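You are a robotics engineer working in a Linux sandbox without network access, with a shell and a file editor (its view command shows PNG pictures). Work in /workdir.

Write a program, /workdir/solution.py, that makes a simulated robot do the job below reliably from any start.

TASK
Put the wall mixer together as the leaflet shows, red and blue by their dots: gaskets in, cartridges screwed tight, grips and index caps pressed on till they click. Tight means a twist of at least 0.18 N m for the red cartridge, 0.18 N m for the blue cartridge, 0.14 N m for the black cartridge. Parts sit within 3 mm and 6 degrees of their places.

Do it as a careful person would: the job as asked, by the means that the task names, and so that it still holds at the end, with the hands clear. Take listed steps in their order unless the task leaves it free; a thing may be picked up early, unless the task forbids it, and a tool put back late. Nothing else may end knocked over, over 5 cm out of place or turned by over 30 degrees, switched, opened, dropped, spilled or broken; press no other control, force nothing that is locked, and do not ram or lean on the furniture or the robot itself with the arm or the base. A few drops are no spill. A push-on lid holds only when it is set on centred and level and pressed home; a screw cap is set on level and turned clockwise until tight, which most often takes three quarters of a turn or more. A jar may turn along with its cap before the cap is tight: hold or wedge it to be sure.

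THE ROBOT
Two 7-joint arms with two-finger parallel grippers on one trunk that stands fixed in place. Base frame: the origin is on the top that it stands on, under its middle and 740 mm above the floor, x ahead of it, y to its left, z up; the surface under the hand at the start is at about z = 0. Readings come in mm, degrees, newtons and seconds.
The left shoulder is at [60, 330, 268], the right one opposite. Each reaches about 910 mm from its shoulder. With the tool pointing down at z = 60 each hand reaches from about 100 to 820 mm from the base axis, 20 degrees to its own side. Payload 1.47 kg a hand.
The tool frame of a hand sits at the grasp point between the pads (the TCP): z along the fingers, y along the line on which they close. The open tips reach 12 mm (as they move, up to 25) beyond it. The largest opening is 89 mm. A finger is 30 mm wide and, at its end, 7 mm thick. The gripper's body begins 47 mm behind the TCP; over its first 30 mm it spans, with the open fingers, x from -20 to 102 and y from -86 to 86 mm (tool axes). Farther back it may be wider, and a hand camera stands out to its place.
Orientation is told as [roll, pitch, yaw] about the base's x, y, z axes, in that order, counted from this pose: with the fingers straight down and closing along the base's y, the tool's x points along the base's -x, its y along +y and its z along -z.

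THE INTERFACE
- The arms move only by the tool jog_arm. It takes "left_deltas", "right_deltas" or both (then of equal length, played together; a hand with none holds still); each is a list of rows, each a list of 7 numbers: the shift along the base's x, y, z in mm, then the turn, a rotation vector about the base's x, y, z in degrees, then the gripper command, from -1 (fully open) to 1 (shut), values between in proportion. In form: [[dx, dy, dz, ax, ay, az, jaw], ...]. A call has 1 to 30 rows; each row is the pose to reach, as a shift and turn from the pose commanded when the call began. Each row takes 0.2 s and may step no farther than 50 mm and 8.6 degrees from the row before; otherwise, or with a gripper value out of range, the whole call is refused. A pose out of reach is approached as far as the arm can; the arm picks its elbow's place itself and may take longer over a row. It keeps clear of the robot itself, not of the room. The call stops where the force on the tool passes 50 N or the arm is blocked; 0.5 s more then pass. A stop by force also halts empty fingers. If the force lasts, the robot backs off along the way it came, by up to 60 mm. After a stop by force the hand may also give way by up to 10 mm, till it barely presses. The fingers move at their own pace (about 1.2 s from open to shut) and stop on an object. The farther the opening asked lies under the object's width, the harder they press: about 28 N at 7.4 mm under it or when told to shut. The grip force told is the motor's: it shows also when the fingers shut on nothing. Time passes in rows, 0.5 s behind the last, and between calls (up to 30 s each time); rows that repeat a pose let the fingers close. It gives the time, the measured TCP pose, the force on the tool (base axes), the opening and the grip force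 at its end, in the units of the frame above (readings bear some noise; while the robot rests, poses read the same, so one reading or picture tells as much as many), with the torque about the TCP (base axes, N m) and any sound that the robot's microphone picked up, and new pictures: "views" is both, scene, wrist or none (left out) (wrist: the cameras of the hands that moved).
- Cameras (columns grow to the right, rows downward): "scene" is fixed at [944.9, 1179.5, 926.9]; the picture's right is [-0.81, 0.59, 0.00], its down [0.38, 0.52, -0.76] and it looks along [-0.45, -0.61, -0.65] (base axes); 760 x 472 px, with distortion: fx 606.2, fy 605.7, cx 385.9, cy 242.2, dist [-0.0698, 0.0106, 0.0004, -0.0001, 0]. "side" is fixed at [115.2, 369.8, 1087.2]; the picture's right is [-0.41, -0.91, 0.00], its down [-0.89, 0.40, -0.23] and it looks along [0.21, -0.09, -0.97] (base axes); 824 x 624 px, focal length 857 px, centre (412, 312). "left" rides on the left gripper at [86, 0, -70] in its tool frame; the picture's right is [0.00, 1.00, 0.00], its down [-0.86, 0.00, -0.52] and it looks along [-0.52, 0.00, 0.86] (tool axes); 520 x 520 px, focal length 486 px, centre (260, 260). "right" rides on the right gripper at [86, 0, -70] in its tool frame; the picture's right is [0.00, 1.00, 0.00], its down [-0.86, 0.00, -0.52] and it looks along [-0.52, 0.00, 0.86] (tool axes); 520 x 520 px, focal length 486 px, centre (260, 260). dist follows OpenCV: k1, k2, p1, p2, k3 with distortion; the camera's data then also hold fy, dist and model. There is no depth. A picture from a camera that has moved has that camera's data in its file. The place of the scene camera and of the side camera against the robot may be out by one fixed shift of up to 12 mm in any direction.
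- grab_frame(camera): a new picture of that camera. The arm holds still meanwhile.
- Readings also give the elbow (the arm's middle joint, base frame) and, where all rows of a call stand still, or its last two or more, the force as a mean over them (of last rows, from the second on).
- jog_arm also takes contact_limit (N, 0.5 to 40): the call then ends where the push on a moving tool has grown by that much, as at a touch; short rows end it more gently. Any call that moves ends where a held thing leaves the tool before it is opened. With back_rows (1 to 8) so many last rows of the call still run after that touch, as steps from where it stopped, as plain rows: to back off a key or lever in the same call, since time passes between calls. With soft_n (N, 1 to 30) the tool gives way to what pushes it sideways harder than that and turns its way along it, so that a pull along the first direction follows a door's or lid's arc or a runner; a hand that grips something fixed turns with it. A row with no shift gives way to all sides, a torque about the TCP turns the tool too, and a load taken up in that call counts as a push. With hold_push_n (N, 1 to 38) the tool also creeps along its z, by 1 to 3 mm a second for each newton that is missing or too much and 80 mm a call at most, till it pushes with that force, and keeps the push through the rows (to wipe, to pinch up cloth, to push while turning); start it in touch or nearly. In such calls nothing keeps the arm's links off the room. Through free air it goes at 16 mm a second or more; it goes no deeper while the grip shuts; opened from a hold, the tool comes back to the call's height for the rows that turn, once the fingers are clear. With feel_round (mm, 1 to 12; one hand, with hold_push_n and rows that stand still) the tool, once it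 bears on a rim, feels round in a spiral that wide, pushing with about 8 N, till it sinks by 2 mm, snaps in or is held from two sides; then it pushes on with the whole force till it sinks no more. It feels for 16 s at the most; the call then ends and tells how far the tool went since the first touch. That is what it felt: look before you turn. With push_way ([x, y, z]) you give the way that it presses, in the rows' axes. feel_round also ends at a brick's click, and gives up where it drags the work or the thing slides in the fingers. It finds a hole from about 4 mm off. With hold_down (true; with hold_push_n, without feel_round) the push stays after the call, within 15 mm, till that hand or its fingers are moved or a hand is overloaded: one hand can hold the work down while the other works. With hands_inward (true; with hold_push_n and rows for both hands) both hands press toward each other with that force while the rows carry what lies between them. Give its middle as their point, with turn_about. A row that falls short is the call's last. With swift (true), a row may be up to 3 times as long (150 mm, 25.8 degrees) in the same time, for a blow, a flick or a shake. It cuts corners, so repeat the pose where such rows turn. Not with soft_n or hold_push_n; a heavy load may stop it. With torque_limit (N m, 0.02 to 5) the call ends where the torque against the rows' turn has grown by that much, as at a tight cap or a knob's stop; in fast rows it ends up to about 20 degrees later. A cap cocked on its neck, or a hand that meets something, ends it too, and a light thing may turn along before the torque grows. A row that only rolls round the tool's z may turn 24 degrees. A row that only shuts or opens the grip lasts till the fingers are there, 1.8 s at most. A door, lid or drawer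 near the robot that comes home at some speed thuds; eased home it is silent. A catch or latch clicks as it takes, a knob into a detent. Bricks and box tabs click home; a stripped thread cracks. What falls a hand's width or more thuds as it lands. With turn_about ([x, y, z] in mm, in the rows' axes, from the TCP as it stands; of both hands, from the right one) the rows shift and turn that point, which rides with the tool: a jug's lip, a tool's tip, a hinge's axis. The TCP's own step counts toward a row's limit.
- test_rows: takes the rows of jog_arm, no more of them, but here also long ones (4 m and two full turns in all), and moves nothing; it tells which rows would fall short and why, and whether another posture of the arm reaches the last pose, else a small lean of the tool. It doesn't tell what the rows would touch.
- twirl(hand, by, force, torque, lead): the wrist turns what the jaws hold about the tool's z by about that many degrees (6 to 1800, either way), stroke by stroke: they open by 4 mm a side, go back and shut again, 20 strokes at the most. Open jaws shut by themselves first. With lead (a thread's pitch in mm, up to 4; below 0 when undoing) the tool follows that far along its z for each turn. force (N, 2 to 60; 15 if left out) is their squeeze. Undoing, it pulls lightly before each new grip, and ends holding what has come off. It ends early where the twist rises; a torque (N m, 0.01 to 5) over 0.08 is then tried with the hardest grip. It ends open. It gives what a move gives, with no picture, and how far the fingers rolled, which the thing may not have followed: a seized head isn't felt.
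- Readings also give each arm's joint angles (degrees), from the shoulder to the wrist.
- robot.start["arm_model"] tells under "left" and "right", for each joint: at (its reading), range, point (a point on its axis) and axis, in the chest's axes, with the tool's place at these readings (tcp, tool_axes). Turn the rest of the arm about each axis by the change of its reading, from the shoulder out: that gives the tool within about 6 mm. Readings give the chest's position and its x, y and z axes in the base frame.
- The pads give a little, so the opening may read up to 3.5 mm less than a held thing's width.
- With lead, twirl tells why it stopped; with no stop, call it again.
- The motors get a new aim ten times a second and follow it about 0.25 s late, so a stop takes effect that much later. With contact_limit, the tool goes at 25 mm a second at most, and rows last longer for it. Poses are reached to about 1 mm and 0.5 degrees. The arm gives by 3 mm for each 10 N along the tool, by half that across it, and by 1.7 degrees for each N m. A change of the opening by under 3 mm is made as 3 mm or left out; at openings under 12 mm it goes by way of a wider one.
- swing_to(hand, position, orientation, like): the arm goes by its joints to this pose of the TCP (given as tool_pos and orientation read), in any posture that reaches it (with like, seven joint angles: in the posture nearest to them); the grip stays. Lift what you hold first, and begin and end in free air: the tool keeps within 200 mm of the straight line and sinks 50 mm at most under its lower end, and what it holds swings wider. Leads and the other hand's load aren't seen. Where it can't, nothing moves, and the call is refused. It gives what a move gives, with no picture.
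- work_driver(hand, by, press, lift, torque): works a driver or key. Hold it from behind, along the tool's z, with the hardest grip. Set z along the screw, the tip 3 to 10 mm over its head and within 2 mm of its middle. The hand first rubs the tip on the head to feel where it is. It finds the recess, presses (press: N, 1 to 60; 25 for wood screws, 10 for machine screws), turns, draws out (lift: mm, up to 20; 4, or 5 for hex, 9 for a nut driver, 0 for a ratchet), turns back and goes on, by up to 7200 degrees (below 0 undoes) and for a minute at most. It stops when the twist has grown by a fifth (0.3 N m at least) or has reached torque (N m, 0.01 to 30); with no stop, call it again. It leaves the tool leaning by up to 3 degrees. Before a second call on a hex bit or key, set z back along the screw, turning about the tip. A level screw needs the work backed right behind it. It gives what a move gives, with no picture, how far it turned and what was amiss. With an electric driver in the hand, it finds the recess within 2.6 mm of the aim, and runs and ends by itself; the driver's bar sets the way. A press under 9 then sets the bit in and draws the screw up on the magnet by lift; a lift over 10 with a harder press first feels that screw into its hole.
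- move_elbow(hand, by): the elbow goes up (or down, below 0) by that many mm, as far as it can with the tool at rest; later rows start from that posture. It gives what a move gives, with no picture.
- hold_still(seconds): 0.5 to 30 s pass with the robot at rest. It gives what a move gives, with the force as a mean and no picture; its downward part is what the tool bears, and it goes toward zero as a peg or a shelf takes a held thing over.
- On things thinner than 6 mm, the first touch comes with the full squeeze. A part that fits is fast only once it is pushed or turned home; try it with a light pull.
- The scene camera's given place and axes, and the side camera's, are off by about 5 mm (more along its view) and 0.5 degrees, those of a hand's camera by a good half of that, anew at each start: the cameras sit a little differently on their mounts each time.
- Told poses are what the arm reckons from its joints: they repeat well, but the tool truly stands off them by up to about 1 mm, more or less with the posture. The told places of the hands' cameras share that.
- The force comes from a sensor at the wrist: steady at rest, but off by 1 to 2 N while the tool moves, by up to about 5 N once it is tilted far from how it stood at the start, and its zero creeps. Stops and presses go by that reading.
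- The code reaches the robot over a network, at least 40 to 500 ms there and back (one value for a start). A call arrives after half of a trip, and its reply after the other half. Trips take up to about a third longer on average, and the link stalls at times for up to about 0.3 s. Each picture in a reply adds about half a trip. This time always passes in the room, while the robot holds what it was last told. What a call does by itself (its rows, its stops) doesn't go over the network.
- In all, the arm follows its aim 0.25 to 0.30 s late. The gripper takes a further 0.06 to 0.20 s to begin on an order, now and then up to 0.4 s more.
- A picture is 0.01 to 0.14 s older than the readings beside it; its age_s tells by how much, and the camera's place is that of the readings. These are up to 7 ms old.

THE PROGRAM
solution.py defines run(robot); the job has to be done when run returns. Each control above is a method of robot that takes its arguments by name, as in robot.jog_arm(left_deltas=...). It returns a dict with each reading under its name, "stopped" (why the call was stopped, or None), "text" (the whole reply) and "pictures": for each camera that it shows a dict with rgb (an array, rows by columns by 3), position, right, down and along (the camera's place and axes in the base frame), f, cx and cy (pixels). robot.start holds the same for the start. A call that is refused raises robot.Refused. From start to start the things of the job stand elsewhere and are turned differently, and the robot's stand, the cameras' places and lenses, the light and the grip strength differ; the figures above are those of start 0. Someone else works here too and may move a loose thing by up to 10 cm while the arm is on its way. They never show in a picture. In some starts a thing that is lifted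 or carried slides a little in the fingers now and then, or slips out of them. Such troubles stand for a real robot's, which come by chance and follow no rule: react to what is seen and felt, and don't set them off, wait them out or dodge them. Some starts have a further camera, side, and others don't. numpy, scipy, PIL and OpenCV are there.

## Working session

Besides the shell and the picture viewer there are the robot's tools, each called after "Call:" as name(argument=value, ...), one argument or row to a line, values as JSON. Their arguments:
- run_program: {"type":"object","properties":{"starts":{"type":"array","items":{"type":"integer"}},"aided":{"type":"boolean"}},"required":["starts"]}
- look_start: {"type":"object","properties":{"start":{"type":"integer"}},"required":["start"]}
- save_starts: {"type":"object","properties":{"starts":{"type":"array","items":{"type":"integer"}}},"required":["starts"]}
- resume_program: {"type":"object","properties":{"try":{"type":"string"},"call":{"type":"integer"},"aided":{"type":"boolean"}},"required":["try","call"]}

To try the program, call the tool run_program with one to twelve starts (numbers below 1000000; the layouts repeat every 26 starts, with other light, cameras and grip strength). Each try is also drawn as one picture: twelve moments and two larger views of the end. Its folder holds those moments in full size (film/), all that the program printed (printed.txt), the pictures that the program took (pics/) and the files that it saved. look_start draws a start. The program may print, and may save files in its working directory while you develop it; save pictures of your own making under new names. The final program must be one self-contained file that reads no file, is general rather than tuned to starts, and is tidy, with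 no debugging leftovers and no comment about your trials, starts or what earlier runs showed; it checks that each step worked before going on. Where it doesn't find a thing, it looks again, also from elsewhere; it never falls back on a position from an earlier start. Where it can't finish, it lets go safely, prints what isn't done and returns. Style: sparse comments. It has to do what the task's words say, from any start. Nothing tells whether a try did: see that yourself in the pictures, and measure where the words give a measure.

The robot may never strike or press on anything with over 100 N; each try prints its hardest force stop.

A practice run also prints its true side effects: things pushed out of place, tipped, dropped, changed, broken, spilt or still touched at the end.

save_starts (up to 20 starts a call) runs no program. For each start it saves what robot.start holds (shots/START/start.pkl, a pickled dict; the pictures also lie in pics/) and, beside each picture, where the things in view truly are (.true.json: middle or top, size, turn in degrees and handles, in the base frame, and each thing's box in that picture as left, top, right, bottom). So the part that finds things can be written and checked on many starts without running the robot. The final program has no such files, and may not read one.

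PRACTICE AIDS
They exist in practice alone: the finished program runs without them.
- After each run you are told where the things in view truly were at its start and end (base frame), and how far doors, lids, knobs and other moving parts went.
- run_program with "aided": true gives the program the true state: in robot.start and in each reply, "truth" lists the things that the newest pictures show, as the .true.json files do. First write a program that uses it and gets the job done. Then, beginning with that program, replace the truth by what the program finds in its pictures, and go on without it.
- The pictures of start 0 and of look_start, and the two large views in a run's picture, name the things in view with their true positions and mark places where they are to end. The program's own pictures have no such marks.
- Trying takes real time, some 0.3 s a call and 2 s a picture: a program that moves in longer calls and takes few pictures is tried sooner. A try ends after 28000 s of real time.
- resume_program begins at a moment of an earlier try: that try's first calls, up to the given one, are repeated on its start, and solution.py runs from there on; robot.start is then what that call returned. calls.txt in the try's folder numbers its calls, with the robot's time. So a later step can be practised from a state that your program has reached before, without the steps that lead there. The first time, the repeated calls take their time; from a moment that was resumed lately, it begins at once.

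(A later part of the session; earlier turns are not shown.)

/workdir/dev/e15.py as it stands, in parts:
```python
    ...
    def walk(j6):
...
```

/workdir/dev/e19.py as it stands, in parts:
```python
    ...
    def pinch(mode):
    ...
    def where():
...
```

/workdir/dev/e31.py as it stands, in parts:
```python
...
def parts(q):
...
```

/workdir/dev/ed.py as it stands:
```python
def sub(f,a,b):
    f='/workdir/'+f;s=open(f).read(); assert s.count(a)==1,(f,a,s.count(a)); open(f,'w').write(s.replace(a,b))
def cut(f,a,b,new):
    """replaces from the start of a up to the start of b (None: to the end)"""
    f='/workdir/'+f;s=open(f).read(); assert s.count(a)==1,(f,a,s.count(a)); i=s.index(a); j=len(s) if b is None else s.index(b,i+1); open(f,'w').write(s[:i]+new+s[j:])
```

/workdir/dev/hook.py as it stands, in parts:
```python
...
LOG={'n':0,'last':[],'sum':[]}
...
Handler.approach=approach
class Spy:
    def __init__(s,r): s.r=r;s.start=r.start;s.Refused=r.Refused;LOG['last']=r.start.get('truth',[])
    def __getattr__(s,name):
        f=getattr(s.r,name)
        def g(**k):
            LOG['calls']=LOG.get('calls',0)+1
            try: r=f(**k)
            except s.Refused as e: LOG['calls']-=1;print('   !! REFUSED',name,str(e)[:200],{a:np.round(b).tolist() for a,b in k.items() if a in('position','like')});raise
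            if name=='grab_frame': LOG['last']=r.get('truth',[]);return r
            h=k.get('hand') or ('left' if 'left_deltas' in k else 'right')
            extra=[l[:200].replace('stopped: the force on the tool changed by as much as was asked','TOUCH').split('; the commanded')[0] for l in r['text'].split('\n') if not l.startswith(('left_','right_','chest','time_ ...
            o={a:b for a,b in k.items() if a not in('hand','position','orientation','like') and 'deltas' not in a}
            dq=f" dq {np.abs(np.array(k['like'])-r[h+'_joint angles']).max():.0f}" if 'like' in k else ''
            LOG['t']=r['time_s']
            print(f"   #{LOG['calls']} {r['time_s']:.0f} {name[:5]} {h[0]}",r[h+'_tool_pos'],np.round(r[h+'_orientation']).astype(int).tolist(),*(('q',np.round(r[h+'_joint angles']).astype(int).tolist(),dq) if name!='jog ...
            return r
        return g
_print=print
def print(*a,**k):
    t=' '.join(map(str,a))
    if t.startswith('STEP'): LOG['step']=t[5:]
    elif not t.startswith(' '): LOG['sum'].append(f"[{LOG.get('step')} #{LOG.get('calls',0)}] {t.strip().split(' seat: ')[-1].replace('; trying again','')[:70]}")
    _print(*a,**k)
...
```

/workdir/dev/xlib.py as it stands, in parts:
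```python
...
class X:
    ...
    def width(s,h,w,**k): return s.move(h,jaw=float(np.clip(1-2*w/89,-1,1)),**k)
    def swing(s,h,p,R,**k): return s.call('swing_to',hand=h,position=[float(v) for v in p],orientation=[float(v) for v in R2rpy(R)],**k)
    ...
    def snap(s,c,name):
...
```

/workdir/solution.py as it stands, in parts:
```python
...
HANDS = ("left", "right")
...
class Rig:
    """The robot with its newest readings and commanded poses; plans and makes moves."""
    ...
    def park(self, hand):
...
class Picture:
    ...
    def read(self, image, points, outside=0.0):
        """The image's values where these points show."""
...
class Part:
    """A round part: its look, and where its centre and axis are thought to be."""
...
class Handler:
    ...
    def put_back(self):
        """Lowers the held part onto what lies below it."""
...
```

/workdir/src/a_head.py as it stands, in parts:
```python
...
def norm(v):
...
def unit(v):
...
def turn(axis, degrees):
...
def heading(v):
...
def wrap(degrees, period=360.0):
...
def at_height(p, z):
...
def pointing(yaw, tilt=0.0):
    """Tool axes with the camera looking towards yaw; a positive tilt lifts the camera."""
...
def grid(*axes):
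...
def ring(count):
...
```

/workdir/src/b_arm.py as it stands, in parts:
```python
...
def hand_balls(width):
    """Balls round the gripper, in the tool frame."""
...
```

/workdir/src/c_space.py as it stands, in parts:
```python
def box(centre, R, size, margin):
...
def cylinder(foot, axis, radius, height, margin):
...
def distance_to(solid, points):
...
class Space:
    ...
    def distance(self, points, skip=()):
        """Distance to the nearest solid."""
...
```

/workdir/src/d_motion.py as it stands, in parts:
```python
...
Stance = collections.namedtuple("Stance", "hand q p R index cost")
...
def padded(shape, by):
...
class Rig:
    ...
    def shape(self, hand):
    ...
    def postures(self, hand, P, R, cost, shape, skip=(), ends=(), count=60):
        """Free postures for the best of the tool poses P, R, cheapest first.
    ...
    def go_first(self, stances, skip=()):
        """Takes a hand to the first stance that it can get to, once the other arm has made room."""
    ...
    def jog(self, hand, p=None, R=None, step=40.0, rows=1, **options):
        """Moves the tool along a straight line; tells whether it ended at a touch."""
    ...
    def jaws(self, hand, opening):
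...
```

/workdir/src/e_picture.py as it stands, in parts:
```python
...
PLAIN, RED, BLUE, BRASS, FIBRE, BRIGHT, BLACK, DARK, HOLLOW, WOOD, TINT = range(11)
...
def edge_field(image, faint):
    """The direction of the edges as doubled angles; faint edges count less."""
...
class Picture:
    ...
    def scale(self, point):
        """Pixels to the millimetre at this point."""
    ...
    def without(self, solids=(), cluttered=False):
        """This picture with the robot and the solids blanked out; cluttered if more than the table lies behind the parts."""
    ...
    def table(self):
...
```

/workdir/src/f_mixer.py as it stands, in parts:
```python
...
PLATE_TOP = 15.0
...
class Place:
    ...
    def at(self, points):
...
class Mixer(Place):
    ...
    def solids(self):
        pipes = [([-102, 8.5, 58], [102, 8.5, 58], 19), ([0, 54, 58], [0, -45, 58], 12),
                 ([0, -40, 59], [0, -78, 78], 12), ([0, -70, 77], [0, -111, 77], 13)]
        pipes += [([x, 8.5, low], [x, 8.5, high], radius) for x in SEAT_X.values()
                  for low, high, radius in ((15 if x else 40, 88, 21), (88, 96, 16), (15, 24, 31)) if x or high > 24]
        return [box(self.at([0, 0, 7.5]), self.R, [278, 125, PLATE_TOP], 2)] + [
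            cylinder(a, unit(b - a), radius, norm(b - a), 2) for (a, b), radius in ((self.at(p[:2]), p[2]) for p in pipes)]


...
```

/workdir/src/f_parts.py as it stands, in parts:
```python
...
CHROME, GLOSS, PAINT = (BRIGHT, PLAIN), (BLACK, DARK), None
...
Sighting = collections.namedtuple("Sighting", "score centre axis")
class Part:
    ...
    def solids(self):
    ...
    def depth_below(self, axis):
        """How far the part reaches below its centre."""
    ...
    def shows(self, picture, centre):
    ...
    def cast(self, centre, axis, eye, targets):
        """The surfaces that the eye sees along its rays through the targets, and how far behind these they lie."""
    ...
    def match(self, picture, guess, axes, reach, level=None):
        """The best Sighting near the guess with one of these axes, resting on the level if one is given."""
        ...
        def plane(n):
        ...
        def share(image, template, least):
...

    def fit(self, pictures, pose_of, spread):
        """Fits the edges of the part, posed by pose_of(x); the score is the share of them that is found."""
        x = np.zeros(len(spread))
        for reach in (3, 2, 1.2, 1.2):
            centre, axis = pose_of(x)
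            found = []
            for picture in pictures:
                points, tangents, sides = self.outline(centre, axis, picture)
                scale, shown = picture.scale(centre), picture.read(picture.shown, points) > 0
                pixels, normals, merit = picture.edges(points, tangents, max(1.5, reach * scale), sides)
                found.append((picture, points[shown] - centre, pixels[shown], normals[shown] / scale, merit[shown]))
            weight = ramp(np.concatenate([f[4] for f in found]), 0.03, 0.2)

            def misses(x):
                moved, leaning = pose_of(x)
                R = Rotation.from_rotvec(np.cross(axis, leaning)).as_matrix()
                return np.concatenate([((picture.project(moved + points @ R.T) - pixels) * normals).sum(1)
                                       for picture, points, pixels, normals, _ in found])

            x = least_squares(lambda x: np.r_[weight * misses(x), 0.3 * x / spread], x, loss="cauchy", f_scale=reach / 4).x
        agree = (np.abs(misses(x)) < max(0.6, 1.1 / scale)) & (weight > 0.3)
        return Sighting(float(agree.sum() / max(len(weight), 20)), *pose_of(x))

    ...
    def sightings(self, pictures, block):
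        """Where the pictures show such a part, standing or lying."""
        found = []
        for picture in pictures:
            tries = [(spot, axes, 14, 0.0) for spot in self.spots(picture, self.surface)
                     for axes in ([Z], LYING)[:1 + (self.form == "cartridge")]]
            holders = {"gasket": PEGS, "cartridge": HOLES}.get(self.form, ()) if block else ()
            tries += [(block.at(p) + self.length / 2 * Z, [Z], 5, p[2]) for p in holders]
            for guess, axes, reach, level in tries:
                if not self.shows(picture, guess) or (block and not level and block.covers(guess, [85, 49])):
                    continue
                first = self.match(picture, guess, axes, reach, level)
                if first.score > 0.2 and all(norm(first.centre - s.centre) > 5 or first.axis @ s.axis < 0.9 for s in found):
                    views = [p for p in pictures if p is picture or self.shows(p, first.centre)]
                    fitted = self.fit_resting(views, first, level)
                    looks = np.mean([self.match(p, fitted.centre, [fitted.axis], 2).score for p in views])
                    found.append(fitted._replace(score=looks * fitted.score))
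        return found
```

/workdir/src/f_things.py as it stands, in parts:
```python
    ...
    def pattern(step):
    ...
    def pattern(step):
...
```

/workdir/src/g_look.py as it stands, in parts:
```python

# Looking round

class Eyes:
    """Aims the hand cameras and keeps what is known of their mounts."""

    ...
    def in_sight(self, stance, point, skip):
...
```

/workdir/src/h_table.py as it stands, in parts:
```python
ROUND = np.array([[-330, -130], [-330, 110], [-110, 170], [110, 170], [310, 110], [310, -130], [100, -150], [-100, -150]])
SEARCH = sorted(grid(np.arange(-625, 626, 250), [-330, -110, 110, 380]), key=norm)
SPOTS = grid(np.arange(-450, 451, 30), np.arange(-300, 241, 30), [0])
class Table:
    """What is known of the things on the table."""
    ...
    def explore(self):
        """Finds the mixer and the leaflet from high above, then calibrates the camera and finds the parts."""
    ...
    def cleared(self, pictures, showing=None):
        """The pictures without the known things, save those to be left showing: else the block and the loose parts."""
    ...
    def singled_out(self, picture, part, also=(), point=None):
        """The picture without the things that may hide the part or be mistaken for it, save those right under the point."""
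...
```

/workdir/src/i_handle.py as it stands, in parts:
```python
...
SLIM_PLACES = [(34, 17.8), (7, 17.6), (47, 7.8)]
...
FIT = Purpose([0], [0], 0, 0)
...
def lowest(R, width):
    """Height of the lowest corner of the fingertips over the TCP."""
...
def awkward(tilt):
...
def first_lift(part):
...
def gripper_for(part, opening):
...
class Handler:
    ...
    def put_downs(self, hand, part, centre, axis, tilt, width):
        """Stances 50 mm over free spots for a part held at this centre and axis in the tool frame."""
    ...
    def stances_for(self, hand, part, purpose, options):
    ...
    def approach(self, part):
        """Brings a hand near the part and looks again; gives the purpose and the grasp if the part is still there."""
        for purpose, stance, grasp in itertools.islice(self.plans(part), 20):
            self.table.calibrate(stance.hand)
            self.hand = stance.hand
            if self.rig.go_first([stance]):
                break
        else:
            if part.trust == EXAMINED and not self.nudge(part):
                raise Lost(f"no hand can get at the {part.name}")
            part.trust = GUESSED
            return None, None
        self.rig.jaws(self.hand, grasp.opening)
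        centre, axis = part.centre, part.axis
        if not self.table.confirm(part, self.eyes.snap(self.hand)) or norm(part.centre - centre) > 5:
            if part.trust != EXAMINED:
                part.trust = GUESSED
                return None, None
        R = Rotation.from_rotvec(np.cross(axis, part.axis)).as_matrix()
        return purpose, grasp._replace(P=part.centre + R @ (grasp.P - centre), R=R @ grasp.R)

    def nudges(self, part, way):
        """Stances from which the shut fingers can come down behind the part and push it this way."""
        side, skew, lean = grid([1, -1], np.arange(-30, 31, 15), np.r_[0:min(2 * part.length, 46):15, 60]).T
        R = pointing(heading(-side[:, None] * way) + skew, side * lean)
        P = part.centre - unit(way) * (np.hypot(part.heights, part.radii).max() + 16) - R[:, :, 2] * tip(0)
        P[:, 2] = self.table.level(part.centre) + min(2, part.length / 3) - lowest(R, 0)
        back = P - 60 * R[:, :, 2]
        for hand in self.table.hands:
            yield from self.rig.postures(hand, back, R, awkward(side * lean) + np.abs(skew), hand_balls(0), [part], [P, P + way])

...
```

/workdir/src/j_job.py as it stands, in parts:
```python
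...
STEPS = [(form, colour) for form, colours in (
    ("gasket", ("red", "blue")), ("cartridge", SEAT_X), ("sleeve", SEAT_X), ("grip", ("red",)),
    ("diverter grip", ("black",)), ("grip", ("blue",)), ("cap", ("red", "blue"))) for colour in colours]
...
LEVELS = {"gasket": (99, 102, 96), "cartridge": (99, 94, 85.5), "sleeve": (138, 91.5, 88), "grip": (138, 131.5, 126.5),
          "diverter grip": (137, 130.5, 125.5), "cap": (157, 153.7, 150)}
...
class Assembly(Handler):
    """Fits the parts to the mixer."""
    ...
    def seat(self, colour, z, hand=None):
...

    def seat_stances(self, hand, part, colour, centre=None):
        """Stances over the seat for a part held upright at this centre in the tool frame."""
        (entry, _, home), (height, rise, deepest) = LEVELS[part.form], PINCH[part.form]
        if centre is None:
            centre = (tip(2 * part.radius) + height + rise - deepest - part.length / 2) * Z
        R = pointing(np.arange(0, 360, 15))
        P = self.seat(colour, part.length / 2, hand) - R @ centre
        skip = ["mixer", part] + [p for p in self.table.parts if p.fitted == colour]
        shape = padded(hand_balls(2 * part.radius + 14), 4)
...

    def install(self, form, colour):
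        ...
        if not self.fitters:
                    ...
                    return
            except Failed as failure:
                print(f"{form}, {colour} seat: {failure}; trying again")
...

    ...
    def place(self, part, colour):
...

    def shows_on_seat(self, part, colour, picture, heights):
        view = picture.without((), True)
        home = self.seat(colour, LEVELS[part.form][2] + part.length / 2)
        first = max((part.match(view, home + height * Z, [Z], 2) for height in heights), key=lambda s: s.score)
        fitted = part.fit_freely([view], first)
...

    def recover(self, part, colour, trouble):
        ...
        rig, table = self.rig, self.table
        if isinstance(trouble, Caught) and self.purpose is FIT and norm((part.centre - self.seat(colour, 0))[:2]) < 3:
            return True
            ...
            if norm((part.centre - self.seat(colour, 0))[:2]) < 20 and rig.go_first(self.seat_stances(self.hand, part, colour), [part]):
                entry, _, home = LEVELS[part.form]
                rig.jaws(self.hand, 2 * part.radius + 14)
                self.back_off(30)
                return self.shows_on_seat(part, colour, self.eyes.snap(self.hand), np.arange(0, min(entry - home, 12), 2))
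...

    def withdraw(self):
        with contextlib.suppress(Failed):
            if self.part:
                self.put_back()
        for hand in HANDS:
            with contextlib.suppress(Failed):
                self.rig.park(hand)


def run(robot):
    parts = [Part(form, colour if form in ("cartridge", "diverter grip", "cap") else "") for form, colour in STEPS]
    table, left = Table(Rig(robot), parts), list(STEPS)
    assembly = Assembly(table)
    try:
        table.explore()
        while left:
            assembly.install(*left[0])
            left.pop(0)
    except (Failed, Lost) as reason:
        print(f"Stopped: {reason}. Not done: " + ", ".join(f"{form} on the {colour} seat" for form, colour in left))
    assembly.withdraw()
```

```bash
cd /workdir && PYTHONPATH=dev python3 - <<'E'
from ed import *
import re
for f in ('src/h_table.py','src/j_job.py'):
    t=open(f).read()
    t=re.sub(r'(?m)^ *print\("(   [A-Z]+|STEP).*\n','',t)
    open(f,'w').write(t)
E
grep -n "print(" src/*.py; ./build; awk 'length>120{c++} END{print c" lines >120"}' solution.py; awk 'length>120{print FILENAME":"FNR": "$0}' src/*.py; python3 -m pyflakes solution.py 2>&1 | head; python3 -m pycodestyle --max-line-length=120 solution.py 2>&1 | grep -v E501 | head
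```

```text
src/j_job.py:53:                print(f"{form}, {colour} seat: {failure}; trying again")
src/j_job.py:226:        print(f"Stopped: {reason}. Not done: " + ", ".join(f"{form} on the {colour} seat" for form, colour in left))
1895 solution.py
53 lines >120
src/c_space.py:25:                        "guards": [box(at_height(arm.shoulder + 13 * X, 64), np.eye(3), np.zeros(3), 75) for arm in arms]}
src/d_motion.py:78:         self.clicks += any(line.startswith("heard") and ("snap" in line or "click" in line) for line in reply["text"].splitlines())
src/d_motion.py:120:             yield from (Stance(hand, Q[j], P[index[j]], R[index[j]], index[j], price[j]) for j in np.argsort(price) if good[j])
src/d_motion.py:150:         """Postures to pass through on a free way to the goal; from a tight corner it leads back the way the arm came."""
src/d_motion.py:168:         return way is not None and all(self.swing(stance.hand, q, (stance.p, stance.R) if q is way[-1] else None) for q in way)
src/e_picture.py:120:         """This picture with the robot and the solids blanked out; cluttered if more than the table lies behind the parts."""
src/e_picture.py:123:         for corners in self.robot + [(grid(*np.outer(half + 1, [-1, 1]))[:, None] + radius * ring(12)).reshape(-1, 3) @ R.T + centre
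src/e_picture.py:137:         mask = cv2.morphologyEx(np.uint8(cv2.blur(np.float32(self.table()), (7, 7)) > 0.7), cv2.MORPH_OPEN, np.ones((9, 9)))
src/f_mixer.py:39:             cylinder(a, unit(b - a), radius, norm(b - a), 2) for (a, b), radius in ((self.at(p[:2]), p[2]) for p in pipes)]
src/f_parts.py:13:     "sleeve": [(0, 0, HOLLOW), (0, 18, HOLLOW), (0, 20.4, CHROME), (29, 19.6, CHROME), (31, 9.8, CHROME), (31, 0, DARK)],
src/f_parts.py:52:         pieces = [(0, 14, 9), (14, 28, 15), (28, 52, 9)] if self.form == "cartridge" else [(0, self.length, self.radius)]
src/f_parts.py:98:         keep = ((first != second) | picture.cluttered & (np.abs(a - b) > 99)) & (np.minimum(a, b) > -3) & (norm(across) > 0.3)
src/f_parts.py:109:         shown, classes, rgb = [np.float32(picture.read(image, plane(half + reach))) for image in (picture.shown, picture.classes, picture.rgb)]
src/f_parts.py:119:             labels, depth = [a.reshape(2 * half + 1, -1) for a in self.cast(guess, axis, picture.p, plane(half).reshape(-1, 3))]
src/f_parts.py:127:                 score = score * share(classes[..., label], mask, 0.6) ** min(1, mask.sum() / 150, 1 - picture.cluttered / 2)
src/f_parts.py:155:             x = least_squares(lambda x: np.r_[weight * misses(x), 0.3 * x / spread], x, loss="cauchy", f_scale=reach / 4).x
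src/f_parts.py:173:         return self.fit(pictures, lambda x: (sighting.centre + x[:3], unit(frame @ [x[3], x[4], 57])), np.array([20, 20, 4, 15, 15]))
src/f_parts.py:185:                 field = picture.read(edge_field(np.log(picture.rgb + 4), 0.1 / picture.scale(middle)), points + shifts[:, None])
src/f_parts.py:198:             return (1 if usual else 0.8) * np.mean([self.match(picture, sighting.centre, [sighting.axis], 2).score for picture in pictures])
src/f_parts.py:202:             planes = [(m.score * frame_along(unit(m.centre - p.p))[:, :2].T, m.centre) for m, p in zip(matches, pictures)]
src/f_parts.py:204:             centre = np.linalg.lstsq(np.vstack([n for n, _ in planes]), np.concatenate([n @ p for n, p in planes]), None)[0]
src/f_parts.py:240:                 if first.score > 0.2 and all(norm(first.centre - s.centre) > 5 or first.axis @ s.axis < 0.9 for s in found):
src/f_things.py:17:         inner, outer = [points @ turn(Z, poses[:, 2]).transpose(0, 2, 1) + (poses * [1, 1, 0])[:, None] for points in pattern(step)]
src/f_things.py:58:     return [box(place.at([0, 0, 3]), place.R, [180, 108, 6], 1.5), box(place.at([0, 29, 10.5]), place.R, [180, 50, 21], 1.5),
src/g_look.py:35:             stances = (s for s in rig.postures(hand, P, R, cost, padded(rig.shape(hand), 12)) if self.in_sight(s, point, skip))
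src/h_table.py:2: ROUND = np.array([[-330, -130], [-330, 110], [-110, 170], [110, 170], [310, 110], [310, -130], [100, -150], [-100, -150]])
src/h_table.py:49:         rig.space.solids["clutter"] = [cylinder(at_height(p, 0), Z, 65, 50, 8) for p in spots if norm(known - p).min() > 130]
src/h_table.py:74:             for x, distance, yaw in ((-95, 210, 0), (-95, 210, 90), (0, 330, 90), (95, 210, 90), (95, 210, 180), (0, 330, 270)):
src/h_table.py:93:         """The picture without the things that may hide the part or be mistaken for it, save those right under the point."""
src/h_table.py:137:         rim = [box(self.mixer.at([139 * x, 62.5 * y, 7.5]), self.mixer.R, [278 * y * y, 125 * x * x, 15], 0) for x, y, _ in ring(4)]
src/h_table.py:138:         (bare,), view = self.cleared([picture], [part]), self.singled_out(picture, part, rim if part.form == "sleeve" else ())
src/h_table.py:148:         """Tells whether a close picture shows the part in its place, and refines that place if the view is steep enough."""
src/h_table.py:150:         for view, least in ((*self.cleared([picture], [part, "block"]), 0.5), (self.singled_out(picture, part, (), part.centre), 0.2)):
src/h_table.py:166:             return [view for view in (self.singled_out(p, part, (), point) for p in pictures if p) if part.shows(view, point)]
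src/h_table.py:180:         """Finds out how a part lies: looks where it is thought to be, then round that place, then all over the table."""
src/h_table.py:200:         """Bare places on the table where the hand can leave a part for the fitter to take from above, the handiest first."""
src/h_table.py:204:         cost = (norm(spots - self.mixer.p) + norm(spots - part.centre)) / 30 + sum(stretch) / 20 - np.minimum(room, 100) / 2
src/i_handle.py:45:     return [(height + rise * part.axis[2], 2 * part.radius)] + SLIM_PLACES * (part.form == "cartridge" and purpose is not FIT)
src/i_handle.py:64:         own = (np.min([distance_to(solid, centres) for solid in part.solids()], 0) - shape[:, 3])[:, shape[:, 3] < 6].min(1)
src/i_handle.py:68:     R = turn(Z, heading(part.axis)) @ turn(Y, np.degrees(np.arccos(part.axis[2]))) @ pointing(spin, lean) @ turn(X, roll)
src/i_handle.py:83:     fall = least + final[:, 2] @ pinch.T - (part.depth_below(axis) + offset * axis[:, 2] + lowest(final, width))[:, None]
src/i_handle.py:91:     spare = 6 + sum(2 * (room_for(P[best], R, more) > np.minimum(room[best], more / 2 - 1.5) - 0.3) for more in (8, 10, 12, 14))
src/i_handle.py:94:     cost = (cost[best] + purpose.cost + awkward(pitch) + 0.8 * awkward(tilt) + np.abs(bank) + 3 * np.maximum(10 - spare, 0)
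src/i_handle.py:116:         cost = 4 * rank + 0.1 * np.abs(wrap(yaw + 90 - heading(rig.aim[hand][1][:, 1]))) - 50 * (R @ axis * inward).sum(1)
src/i_handle.py:121:         for stance in self.rig.postures(hand, P - 70 * back, options.R, options.cost, gripper_for(part, options.width[0] + 6),
src/i_handle.py:139:                     sources.append((cost.min(initial=np.inf), self.stances_for(hand, part, purpose, options._replace(cost=cost))))
src/i_handle.py:171:             yield from self.rig.postures(hand, back, R, awkward(side * lean) + np.abs(skew), hand_balls(0), [part], [P, P + way])
src/i_handle.py:226:         if rig.jog(hand, p, step=4, contact_limit=15) or rig.jog(hand, p - (60 - first_lift(part)) * ahead, step=5, contact_limit=15):
src/i_handle.py:261:             fits = [part.fit([picture], lambda x: (p + R @ (self.centre + x) - slide * Z, R @ self.axis), np.array([3, 0.5, 2]))
src/i_handle.py:307:         stances = list(itertools.islice(self.put_downs(hand, part, self.centre, self.axis, self.grasp.tilt, rig.width(hand)), 60))
src/j_job.py:134:             stances = sorted(self.seat_stances(hand, part, colour), key=lambda s: s.cost + 100 * abs(s.R[:, 1] @ unit(off)))
src/j_job.py:194:             if norm((part.centre - self.seat(colour, 0))[:2]) < 20 and rig.go_first(self.seat_stances(self.hand, part, colour), [part]):
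src/j_job.py:198:                 return self.shows_on_seat(part, colour, self.eyes.snap(self.hand), np.arange(0, min(entry - home, 12), 2))
python3.13: No module named pyflakes
python3.13: No module named pycodestyle
```

```bash
cd /workdir && cp -r src tmp/src_before_wrap && cat dev/ed.py && cat > tmp/wrap.py <<'E'
from ed import *
def S(f,*pairs):
    for a,b in zip(pairs[::2],pairs[1::2]): sub('src/'+f+'.py',a,b)
S('c_space','''np.zeros(3), 75) for arm in arms]}''','''np.zeros(3), 75)
                                  for arm in arms]}''')
S('d_motion',
'''        self.clicks += any(line.startswith("heard") and ("snap" in line or "click" in line) for line in reply["text"].splitlines())
''','''        sounds = " ".join(line for line in reply["text"].splitlines() if line.startswith("heard"))
        self.clicks += "snap" in sounds or "click" in sounds
''',
'''            yield from (Stance(hand, Q[j], P[index[j]], R[index[j]], index[j], price[j]) for j in np.argsort(price) if good[j])
''','''            for j in np.argsort(price):
                if good[j]:
                    yield Stance(hand, Q[j], P[index[j]], R[index[j]], index[j], price[j])
''',
"on a free way to the goal; from a tight corner it leads back the way the arm came.","on a free way to the goal, if need be back the way the arm came.",
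'''        return way is not None and all(self.swing(stance.hand, q, (stance.p, stance.R) if q is way[-1] else None) for q in way)
''','''        return (way is not None and all(self.swing(stance.hand, q) for q in way[:-1])
                and self.swing(stance.hand, way[-1], (stance.p, stance.R)))
''')
S('e_picture',
"This picture with the robot and the solids blanked out; cluttered if more than the table lies behind the parts.","This picture with the robot and the solids blanked out; cluttered if not just table lies behind the parts.",
'''        for corners in self.robot + [(grid(*np.outer(half + 1, [-1, 1]))[:, None] + radius * ring(12)).reshape(-1, 3) @ R.T + centre
                                     for centre, R, half, radius, _ in solids]:
''','''        hulls = [(grid(*np.outer(half + 1, [-1, 1]))[:, None] + radius * ring(12)).reshape(-1, 3) @ R.T + centre
                 for centre, R, half, radius, _ in solids]
        for corners in self.robot + hulls:
''',
'''        mask = cv2.morphologyEx(np.uint8(cv2.blur(np.float32(self.table()), (7, 7)) > 0.7), cv2.MORPH_OPEN, np.ones((9, 9)))
''','''        mask = np.uint8(cv2.blur(np.float32(self.table()), (7, 7)) > 0.7)
        mask = cv2.morphologyEx(mask, cv2.MORPH_OPEN, np.ones((9, 9)))
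''')
S('f_mixer',
'''        return [box(self.at([0, 0, 7.5]), self.R, [278, 125, PLATE_TOP], 2)] + [
            cylinder(a, unit(b - a), radius, norm(b - a), 2) for (a, b), radius in ((self.at(p[:2]), p[2]) for p in pipes)]
''','''        plate = box(self.at([0, 0, 7.5]), self.R, [278, 125, PLATE_TOP], 2)
        pipes = [(self.at(a), self.at(b), radius) for a, b, radius in pipes]
        return [plate] + [cylinder(a, unit(b - a), radius, norm(b - a), 2) for a, b, radius in pipes]
''')
S('f_parts',
"(31, 9.8, CHROME), (31, 0, DARK)],","(31, 9.8, CHROME),\n               (31, 0, DARK)],",
'''        pieces = [(0, 14, 9), (14, 28, 15), (28, 52, 9)] if self.form == "cartridge" else [(0, self.length, self.radius)]
''','''        pieces = [(0, self.length, self.radius)]
        if self.form == "cartridge":
            pieces = [(0, 14, 9), (14, 28, 15), (28, 52, 9)]
''',
'''        keep = ((first != second) | picture.cluttered & (np.abs(a - b) > 99)) & (np.minimum(a, b) > -3) & (norm(across) > 0.3)
''','''        contrast = (first != second) | picture.cluttered & (np.abs(a - b) > 99)
        keep = contrast & (np.minimum(a, b) > -3) & (norm(across) > 0.3)
''',
"plane(half + reach))) for image in","plane(half + reach)))\n                               for image in",
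'''            labels, depth = [a.reshape(2 * half + 1, -1) for a in self.cast(guess, axis, picture.p, plane(half).reshape(-1, 3))]
''','''            labels, depth = [values.reshape(2 * half + 1, -1)
                             for values in self.cast(guess, axis, picture.p, plane(half).reshape(-1, 3))]
''',
'''                score = score * share(classes[..., label], mask, 0.6) ** min(1, mask.sum() / 150, 1 - picture.cluttered / 2)
''','''                weight = min(1, mask.sum() / 150, 1 - picture.cluttered / 2)
                score = score * share(classes[..., label], mask, 0.6) ** weight
''',
'''0.3 * x / spread], x, loss="cauchy", f_scale=reach / 4).x''','''0.3 * x / spread], x,
                              loss="cauchy", f_scale=reach / 4).x''',
'''57])), np.array([20, 20, 4, 15, 15]))''','''57])),
                        np.array([20, 20, 4, 15, 15]))''',
'''                field = picture.read(edge_field(np.log(picture.rgb + 4), 0.1 / picture.scale(middle)), points + shifts[:, None])
''','''                edges = edge_field(np.log(picture.rgb + 4), 0.1 / picture.scale(middle))
                field = picture.read(edges, points + shifts[:, None])
''',
'''            return (1 if usual else 0.8) * np.mean([self.match(picture, sighting.centre, [sighting.axis], 2).score for picture in pictures])
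''','''            return (1 if usual else 0.8) * self.resemblance(pictures, sighting)
''',
'''    def fit(self, pictures, pose_of, spread):''','''    def resemblance(self, pictures, sighting):
        return np.mean([self.match(picture, sighting.centre, [sighting.axis], 2).score for picture in pictures])

    def fit(self, pictures, pose_of, spread):''',
'''.T, m.centre) for m, p in zip(matches, pictures)]''','''.T, m.centre)
                      for m, p in zip(matches, pictures)]''',
'''            centre = np.linalg.lstsq(np.vstack([n for n, _ in planes]), np.concatenate([n @ p for n, p in planes]), None)[0]
            return Sighting(sum(m.score for m in matches), centre, axis)
''','''            normals, offsets = np.vstack([n for n, _ in planes]), np.concatenate([n @ p for n, p in planes])
            return Sighting(sum(m.score for m in matches), np.linalg.lstsq(normals, offsets, None)[0], axis)
''',
'''                if first.score > 0.2 and all(norm(first.centre - s.centre) > 5 or first.axis @ s.axis < 0.9 for s in found):
''','''                new = all(norm(first.centre - s.centre) > 5 or first.axis @ s.axis < 0.9 for s in found)
                if new and first.score > 0.2:
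''',
'''                    looks = np.mean([self.match(p, fitted.centre, [fitted.axis], 2).score for p in views])
                    found.append(fitted._replace(score=looks * fitted.score))
''','''                    found.append(fitted._replace(score=self.resemblance(views, fitted) * fitted.score))
''')
S('f_things',
"[:, None] for points in pattern(step)]","[:, None]\n                        for points in pattern(step)]",
"[180, 108, 6], 1.5), box(place.at([0, 29","[180, 108, 6], 1.5),\n            box(place.at([0, 29")
S('g_look',
'''            stances = (s for s in rig.postures(hand, P, R, cost, padded(rig.shape(hand), 12)) if self.in_sight(s, point, skip))
            if rig.go_first(stances):
''','''            stances = rig.postures(hand, P, R, cost, padded(rig.shape(hand), 12))
            if rig.go_first(stance for stance in stances if self.in_sight(stance, point, skip)):
''')
S('h_table',
"[310, -130], [100, -150], [-100, -150]])","[310, -130],\n                  [100, -150], [-100, -150]])",
'''        rig.space.solids["clutter"] = [cylinder(at_height(p, 0), Z, 65, 50, 8) for p in spots if norm(known - p).min() > 130]
''','''        rig.space.solids["clutter"] = [cylinder(at_height(spot, 0), Z, 65, 50, 8)
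                                       for spot in spots if norm(known - spot).min() > 130]
''',
"in ((-95, 210, 0), (-95, 210, 90), (0, 330, 90), (95, 210, 90), (95, 210, 180), (0, 330, 270)):","in PLATE_VIEWS:",
"SEARCH = ","PLATE_VIEWS = (-95, 210, 0), (-95, 210, 90), (0, 330, 90), (95, 210, 90), (95, 210, 180), (0, 330, 270)\nSEARCH = ",
"The picture without the things that may hide the part or be mistaken for it, save those right under the point.","The picture without what may hide the part or be mistaken for it, save what is right under the point.",
"15], 0) for x, y, _ in ring(4)]","15], 0)\n               for x, y, _ in ring(4)]",
'''        (bare,), view = self.cleared([picture], [part]), self.singled_out(picture, part, rim if part.form == "sleeve" else ())
''','''        bare, = self.cleared([picture], [part])
        view = self.singled_out(picture, part, rim if part.form == "sleeve" else ())
''',
"shows the part in its place, and refines that place if the view is steep enough.","shows the part in its place, and refines that place from a steep view.",
'''        for view, least in ((*self.cleared([picture], [part, "block"]), 0.5), (self.singled_out(picture, part, (), part.centre), 0.2)):
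''','''        views = self.cleared([picture], [part, "block"]) + [self.singled_out(picture, part, (), part.centre)]
        for view, least in zip(views, (0.5, 0.2)):
''',
'''            return [view for view in (self.singled_out(p, part, (), point) for p in pictures if p) if part.shows(view, point)]
''','''            pictures = [self.singled_out(picture, part, (), point) for picture in pictures if picture]
            return [picture for picture in pictures if part.shows(picture, point)]
''',
"looks where it is thought to be, then round that place, then all over the table.","looks at its last place, then round that, then all over the table.",
"Bare places on the table where the hand can leave a part for the fitter to take from above, the handiest first.","Bare places where the hand can leave a part for the fitter to take from above, the handiest first.",
'''        cost = (norm(spots - self.mixer.p) + norm(spots - part.centre)) / 30 + sum(stretch) / 20 - np.minimum(room, 100) / 2
''','''        way = norm(spots - self.mixer.p) + norm(spots - part.centre)
        cost = way / 30 + sum(stretch) / 20 - np.minimum(room, 100) / 2
''')
S('i_handle',
'''    return [(height + rise * part.axis[2], 2 * part.radius)] + SLIM_PLACES * (part.form == "cartridge" and purpose is not FIT)
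''','''    others = SLIM_PLACES if part.form == "cartridge" and purpose is not FIT else []
    return [(height + rise * part.axis[2], 2 * part.radius), *others]
''',
'''        own = (np.min([distance_to(solid, centres) for solid in part.solids()], 0) - shape[:, 3])[:, shape[:, 3] < 6].min(1)
        return np.where(own > 0.5, (table.rig.space.distance(centres, [part]) - shape[:, 3]).min(1), -1)
''','''        own = np.min([distance_to(solid, centres) for solid in part.solids()], 0) - shape[:, 3]
        others = table.rig.space.distance(centres, [part]) - shape[:, 3]
        return np.where(own[:, shape[:, 3] < 6].min(1) > 0.5, others.min(1), -1)
''',
'''    R = turn(Z, heading(part.axis)) @ turn(Y, np.degrees(np.arccos(part.axis[2]))) @ pointing(spin, lean) @ turn(X, roll)
''','''    attitude = turn(Z, heading(part.axis)) @ turn(Y, np.degrees(np.arccos(part.axis[2])))
    R = attitude @ pointing(spin, lean) @ turn(X, roll)
''',
'''    fall = least + final[:, 2] @ pinch.T - (part.depth_below(axis) + offset * axis[:, 2] + lowest(final, width))[:, None]
''','''    below = part.depth_below(axis) + offset * axis[:, 2] + lowest(final, width)
    fall = least + final[:, 2] @ pinch.T - below[:, None]
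''',
"- 0.3) for more in (8, 10, 12, 14))","- 0.3)\n                    for more in (8, 10, 12, 14))",
"np.abs(bank) + 3 * np.maximum(10 - spare, 0)","np.abs(bank)\n            + 3 * np.maximum(10 - spare, 0)",
'''        cost = 4 * rank + 0.1 * np.abs(wrap(yaw + 90 - heading(rig.aim[hand][1][:, 1]))) - 50 * (R @ axis * inward).sum(1)
''','''        swivel = wrap(yaw + 90 - heading(rig.aim[hand][1][:, 1]))
        cost = 4 * rank + 0.1 * np.abs(swivel) - 50 * (R @ axis * inward).sum(1)
''',
'''        for stance in self.rig.postures(hand, P - 70 * back, options.R, options.cost, gripper_for(part, options.width[0] + 6),
                                        [part], [P - 20 * back, P, P + lift * Z - (60 - lift) * back], 30):
''','''        shape, ends = gripper_for(part, options.width[0] + 6), [P - 20 * back, P, P + lift * Z - (60 - lift) * back]
        for stance in self.rig.postures(hand, P - 70 * back, options.R, options.cost, shape, [part], ends, 30):
''',
'''                    sources.append((cost.min(initial=np.inf), self.stances_for(hand, part, purpose, options._replace(cost=cost))))
''','''                    stances = self.stances_for(hand, part, purpose, options._replace(cost=cost))
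                    sources.append((cost.min(initial=np.inf), stances))
''',
'''        back = P - 60 * R[:, :, 2]
''','''        back, cost = P - 60 * R[:, :, 2], awkward(side * lean) + np.abs(skew)
''',
"back, R, awkward(side * lean) + np.abs(skew), hand_balls(0)","back, R, cost, hand_balls(0)",
'''        if rig.jog(hand, p, step=4, contact_limit=15) or rig.jog(hand, p - (60 - first_lift(part)) * ahead, step=5, contact_limit=15):
''','''        if (rig.jog(hand, p, step=4, contact_limit=15)
                or rig.jog(hand, p - (60 - first_lift(part)) * ahead, step=5, contact_limit=15)):
''',
'''R @ self.axis), np.array([3, 0.5, 2]))
                    for slide''','''R @ self.axis),
                             np.array([3, 0.5, 2])) for slide''',
'''        stances = list(itertools.islice(self.put_downs(hand, part, self.centre, self.axis, self.grasp.tilt, rig.width(hand)), 60))
''','''        stances = self.put_downs(hand, part, self.centre, self.axis, self.grasp.tilt, rig.width(hand))
        stances = list(itertools.islice(stances, 60))
''')
S('j_job',
"colour), key=lambda s: s.cost + 100 * abs(s.R[:, 1] @ unit(off)))","colour),\n                             key=lambda s: s.cost + 100 * abs(s.R[:, 1] @ unit(off)))",
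'''            if norm((part.centre - self.seat(colour, 0))[:2]) < 20 and rig.go_first(self.seat_stances(self.hand, part, colour), [part]):
''','''            if self.off_seat(part, colour) < 20 and rig.go_first(self.seat_stances(self.hand, part, colour), [part]):
''',
"self.purpose is FIT and norm((part.centre - self.seat(colour, 0))[:2]) < 3:","self.purpose is FIT and self.off_seat(part, colour) < 3:",
'''    def seat_stances(''','''    def off_seat(self, part, colour):
        return norm((part.centre - self.seat(colour, 0))[:2])

    def seat_stances(''',
'''                entry, _, home = LEVELS[part.form]
                rig.jaws(self.hand, 2 * part.radius + 14)
''','''                rig.jaws(self.hand, 2 * part.radius + 14)
''',
"self.eyes.snap(self.hand), np.arange(0, min(entry - home, 12), 2))","self.eyes.snap(self.hand))",
'''    def shows_on_seat(self, part, colour, picture, heights):
        view = picture.without((), True)
        home = self.seat(colour, LEVELS[part.form][2] + part.length / 2)
''','''    def shows_on_seat(self, part, colour, picture):
        view, (entry, _, foot) = picture.without((), True), LEVELS[part.form]
        home, heights = self.seat(colour, foot + part.length / 2), np.arange(0, min(entry - foot, 12), 2)
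''')
E
PYTHONPATH=dev python3 tmp/wrap.py && ./build && awk 'length>120{print FILENAME":"FNR": "$0}' src/*.py
```

```text
def sub(f,a,b):
    f='/workdir/'+f;s=open(f).read(); assert s.count(a)==1,(f,a,s.count(a)); open(f,'w').write(s.replace(a,b))
def cut(f,a,b,new):
    """replaces from the start of a up to the start of b (None: to the end)"""
    f='/workdir/'+f;s=open(f).read(); assert s.count(a)==1,(f,a,s.count(a)); i=s.index(a); j=len(s) if b is None else s.index(b,i+1); open(f,'w').write(s[:i]+new+s[j:])
1940 solution.py
```

```bash
cd /workdir && PYTHONPATH=dev python3 - <<'E'
from ed import *
f='src/j_job.py'
cut(f,"    def withdraw(self):",None,'''    def withdraw(self):
        """Sets down what is held and takes both hands clear."""
        troubles = Failed, self.rig.robot.Refused
        with contextlib.suppress(*troubles):
            if self.part:
                self.put_back()
        for hand in HANDS:
            with contextlib.suppress(*troubles):
                self.rig.park(hand)


def run(robot):
    parts = [Part(form, colour if form in ("cartridge", "diverter grip", "cap") else "") for form, colour in STEPS]
    table, left = Table(Rig(robot), parts), list(STEPS)
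    assembly = Assembly(table)
    try:
        table.explore()
        while left:
            assembly.install(*left[0])
            left.pop(0)
    except Exception as reason:
        print(f"Stopped: {reason}. Not done: " + ", ".join(f"{form} on the {colour} seat" for form, colour in left))
    assembly.withdraw()
''')
sub(f,"except Failed as failure:","except (Failed, self.rig.robot.Refused) as failure:")
sub('src/g_look.py',"\n# Looking round\n","\n\n# Looking round\n")
sub('src/h_table.py',"\nROUND = ","\n\n# The table\n\n# Places to look at and to leave parts on, in the mixer's frame.\nROUND = ")
sub('dev/hook.py',"class Spy:",'''def _steps(name):
    f=getattr(Assembly,name)
    def g(self,part,colour,*a):
        key=(part.form,colour);LOG['try']=LOG.get('try',0)+1 if LOG.get('key')==key else 0;LOG['key']=key
        print('STEP',part.form,colour,LOG['try']);return f(self,part,colour,*a)
    setattr(Assembly,name,g)
_steps('bring');_steps('recover')
_feel_top=Assembly.feel_top
def feel_top(self,part,colour):
    r=_feel_top(self,part,colour);print('   TOP %.1f'%r,part.form);return r
Assembly.feel_top=feel_top
_make_out=Part.make_out
def make_out(self,pictures,guess):
    r=_make_out(self,pictures,guess);print('   EXAMINE',self.name,guess.round(),'%.2f'%r.score,r.centre.round(1),r.axis.round(2));return r
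Part.make_out=make_out
_withdraw=Assembly.withdraw
class Spy:''')
sub('dev/hook.py',"_withdraw=Assembly.withdraw\n","")
sub('dev/hook.py',"    if t.startswith('STEP'):","    if t.startswith('Stopped'): _print(traceback.format_exc())\n    if t.startswith('STEP'):")
E
./build; grep -n -B3 -A2 "^# [A-Z][a-z ]*$" solution.py | grep -v "^--" | awk -F'[-:]' '{print}' | cut -c1-60 | grep -n -B2 ":# " | head -60; python3 - <<'E'
import ast,builtins,re
src=open('/workdir/solution.py').read();t=ast.parse(src)
names=[n.id for n in ast.walk(t) if isinstance(n,ast.Name) and isinstance(n.ctx,ast.Load)]
attrs=[n.attr for n in ast.walk(t) if isinstance(n,ast.Attribute) and isinstance(n.ctx,ast.Load)]
defs=[n.name for n in ast.walk(t) if isinstance(n,(ast.FunctionDef,ast.ClassDef))]
print('unused defs',[d for d in defs if d not in names and d not in attrs and not d.startswith('__')])
glob=[x.id for n in t.body if isinstance(n,ast.Assign) for tt in n.targets for x in ast.walk(tt) if isinstance(x,ast.Name)]
print('unused globals',[g for g in glob if g not in names])
imps=[a.asname or a.name for n in t.body if isinstance(n,(ast.Import,ast.ImportFrom)) for a in n.names]
print('unused imports',[g for g in imps if g not in names])
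for fn in ast.walk(t):
    if isinstance(fn,ast.FunctionDef):
        st={x.id for x in ast.walk(fn) if isinstance(x,ast.Name) and isinstance(x.ctx,ast.Store)}|{a.arg for a in fn.args.args}
        ld={x.id for x in ast.walk(fn) if isinstance(x,ast.Name) and isinstance(x.ctx,ast.Load)}
        if st-ld-{'_','self'}: print(fn.name,st-ld-{'_','self'})
allst={x.id for x in ast.walk(t) if isinstance(x,ast.Name) and isinstance(x.ctx,ast.Store)}|{a.arg for a in ast.walk(t) if isinstance(a,ast.arg)}|set(defs)|set(imps)|set(dir(builtins))|{h.name for h in ast.walk(t) if isinstance(h,ast.ExceptHandler)}
print('undefined',set(names)-allst)
E
```

```text
1947 solution.py
2-37-
3-38-
4:39:# Geometry
--
8-90-
9-91-
10:92:# Arms and free space
--
14-241-
15-242-
16:243:# Motion
--
20-541-
21-542-
22:543:# Pictures
--
26-707-    return picture
27-708-
28:709:# The mixer
--
32-803-
33-804-
34:805:# Parts
--
38-1062-
39-1063-
40:1064:# The leaflet and the block
--
44-1123-
45-1124-
46:1125:# Looking round
--
50-1163-
51-1164-
52:1165:# The table
--
56-1385-
57-1386-
58:1387:# Taking and setting down
--
62-1716-
63-1717-
64:1718:# Assembly
unused defs ['run']
unused globals []
unused imports []
undefined set()
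```

```bash
cd /workdir && PYTHONPATH=dev python3 - <<'E'
from ed import *
sub('src/f_mixer.py',"\n# The mixer\n","\n\n# The mixer\n")
E
./build dev/hook.py
```

```text
2030 solution.py
```

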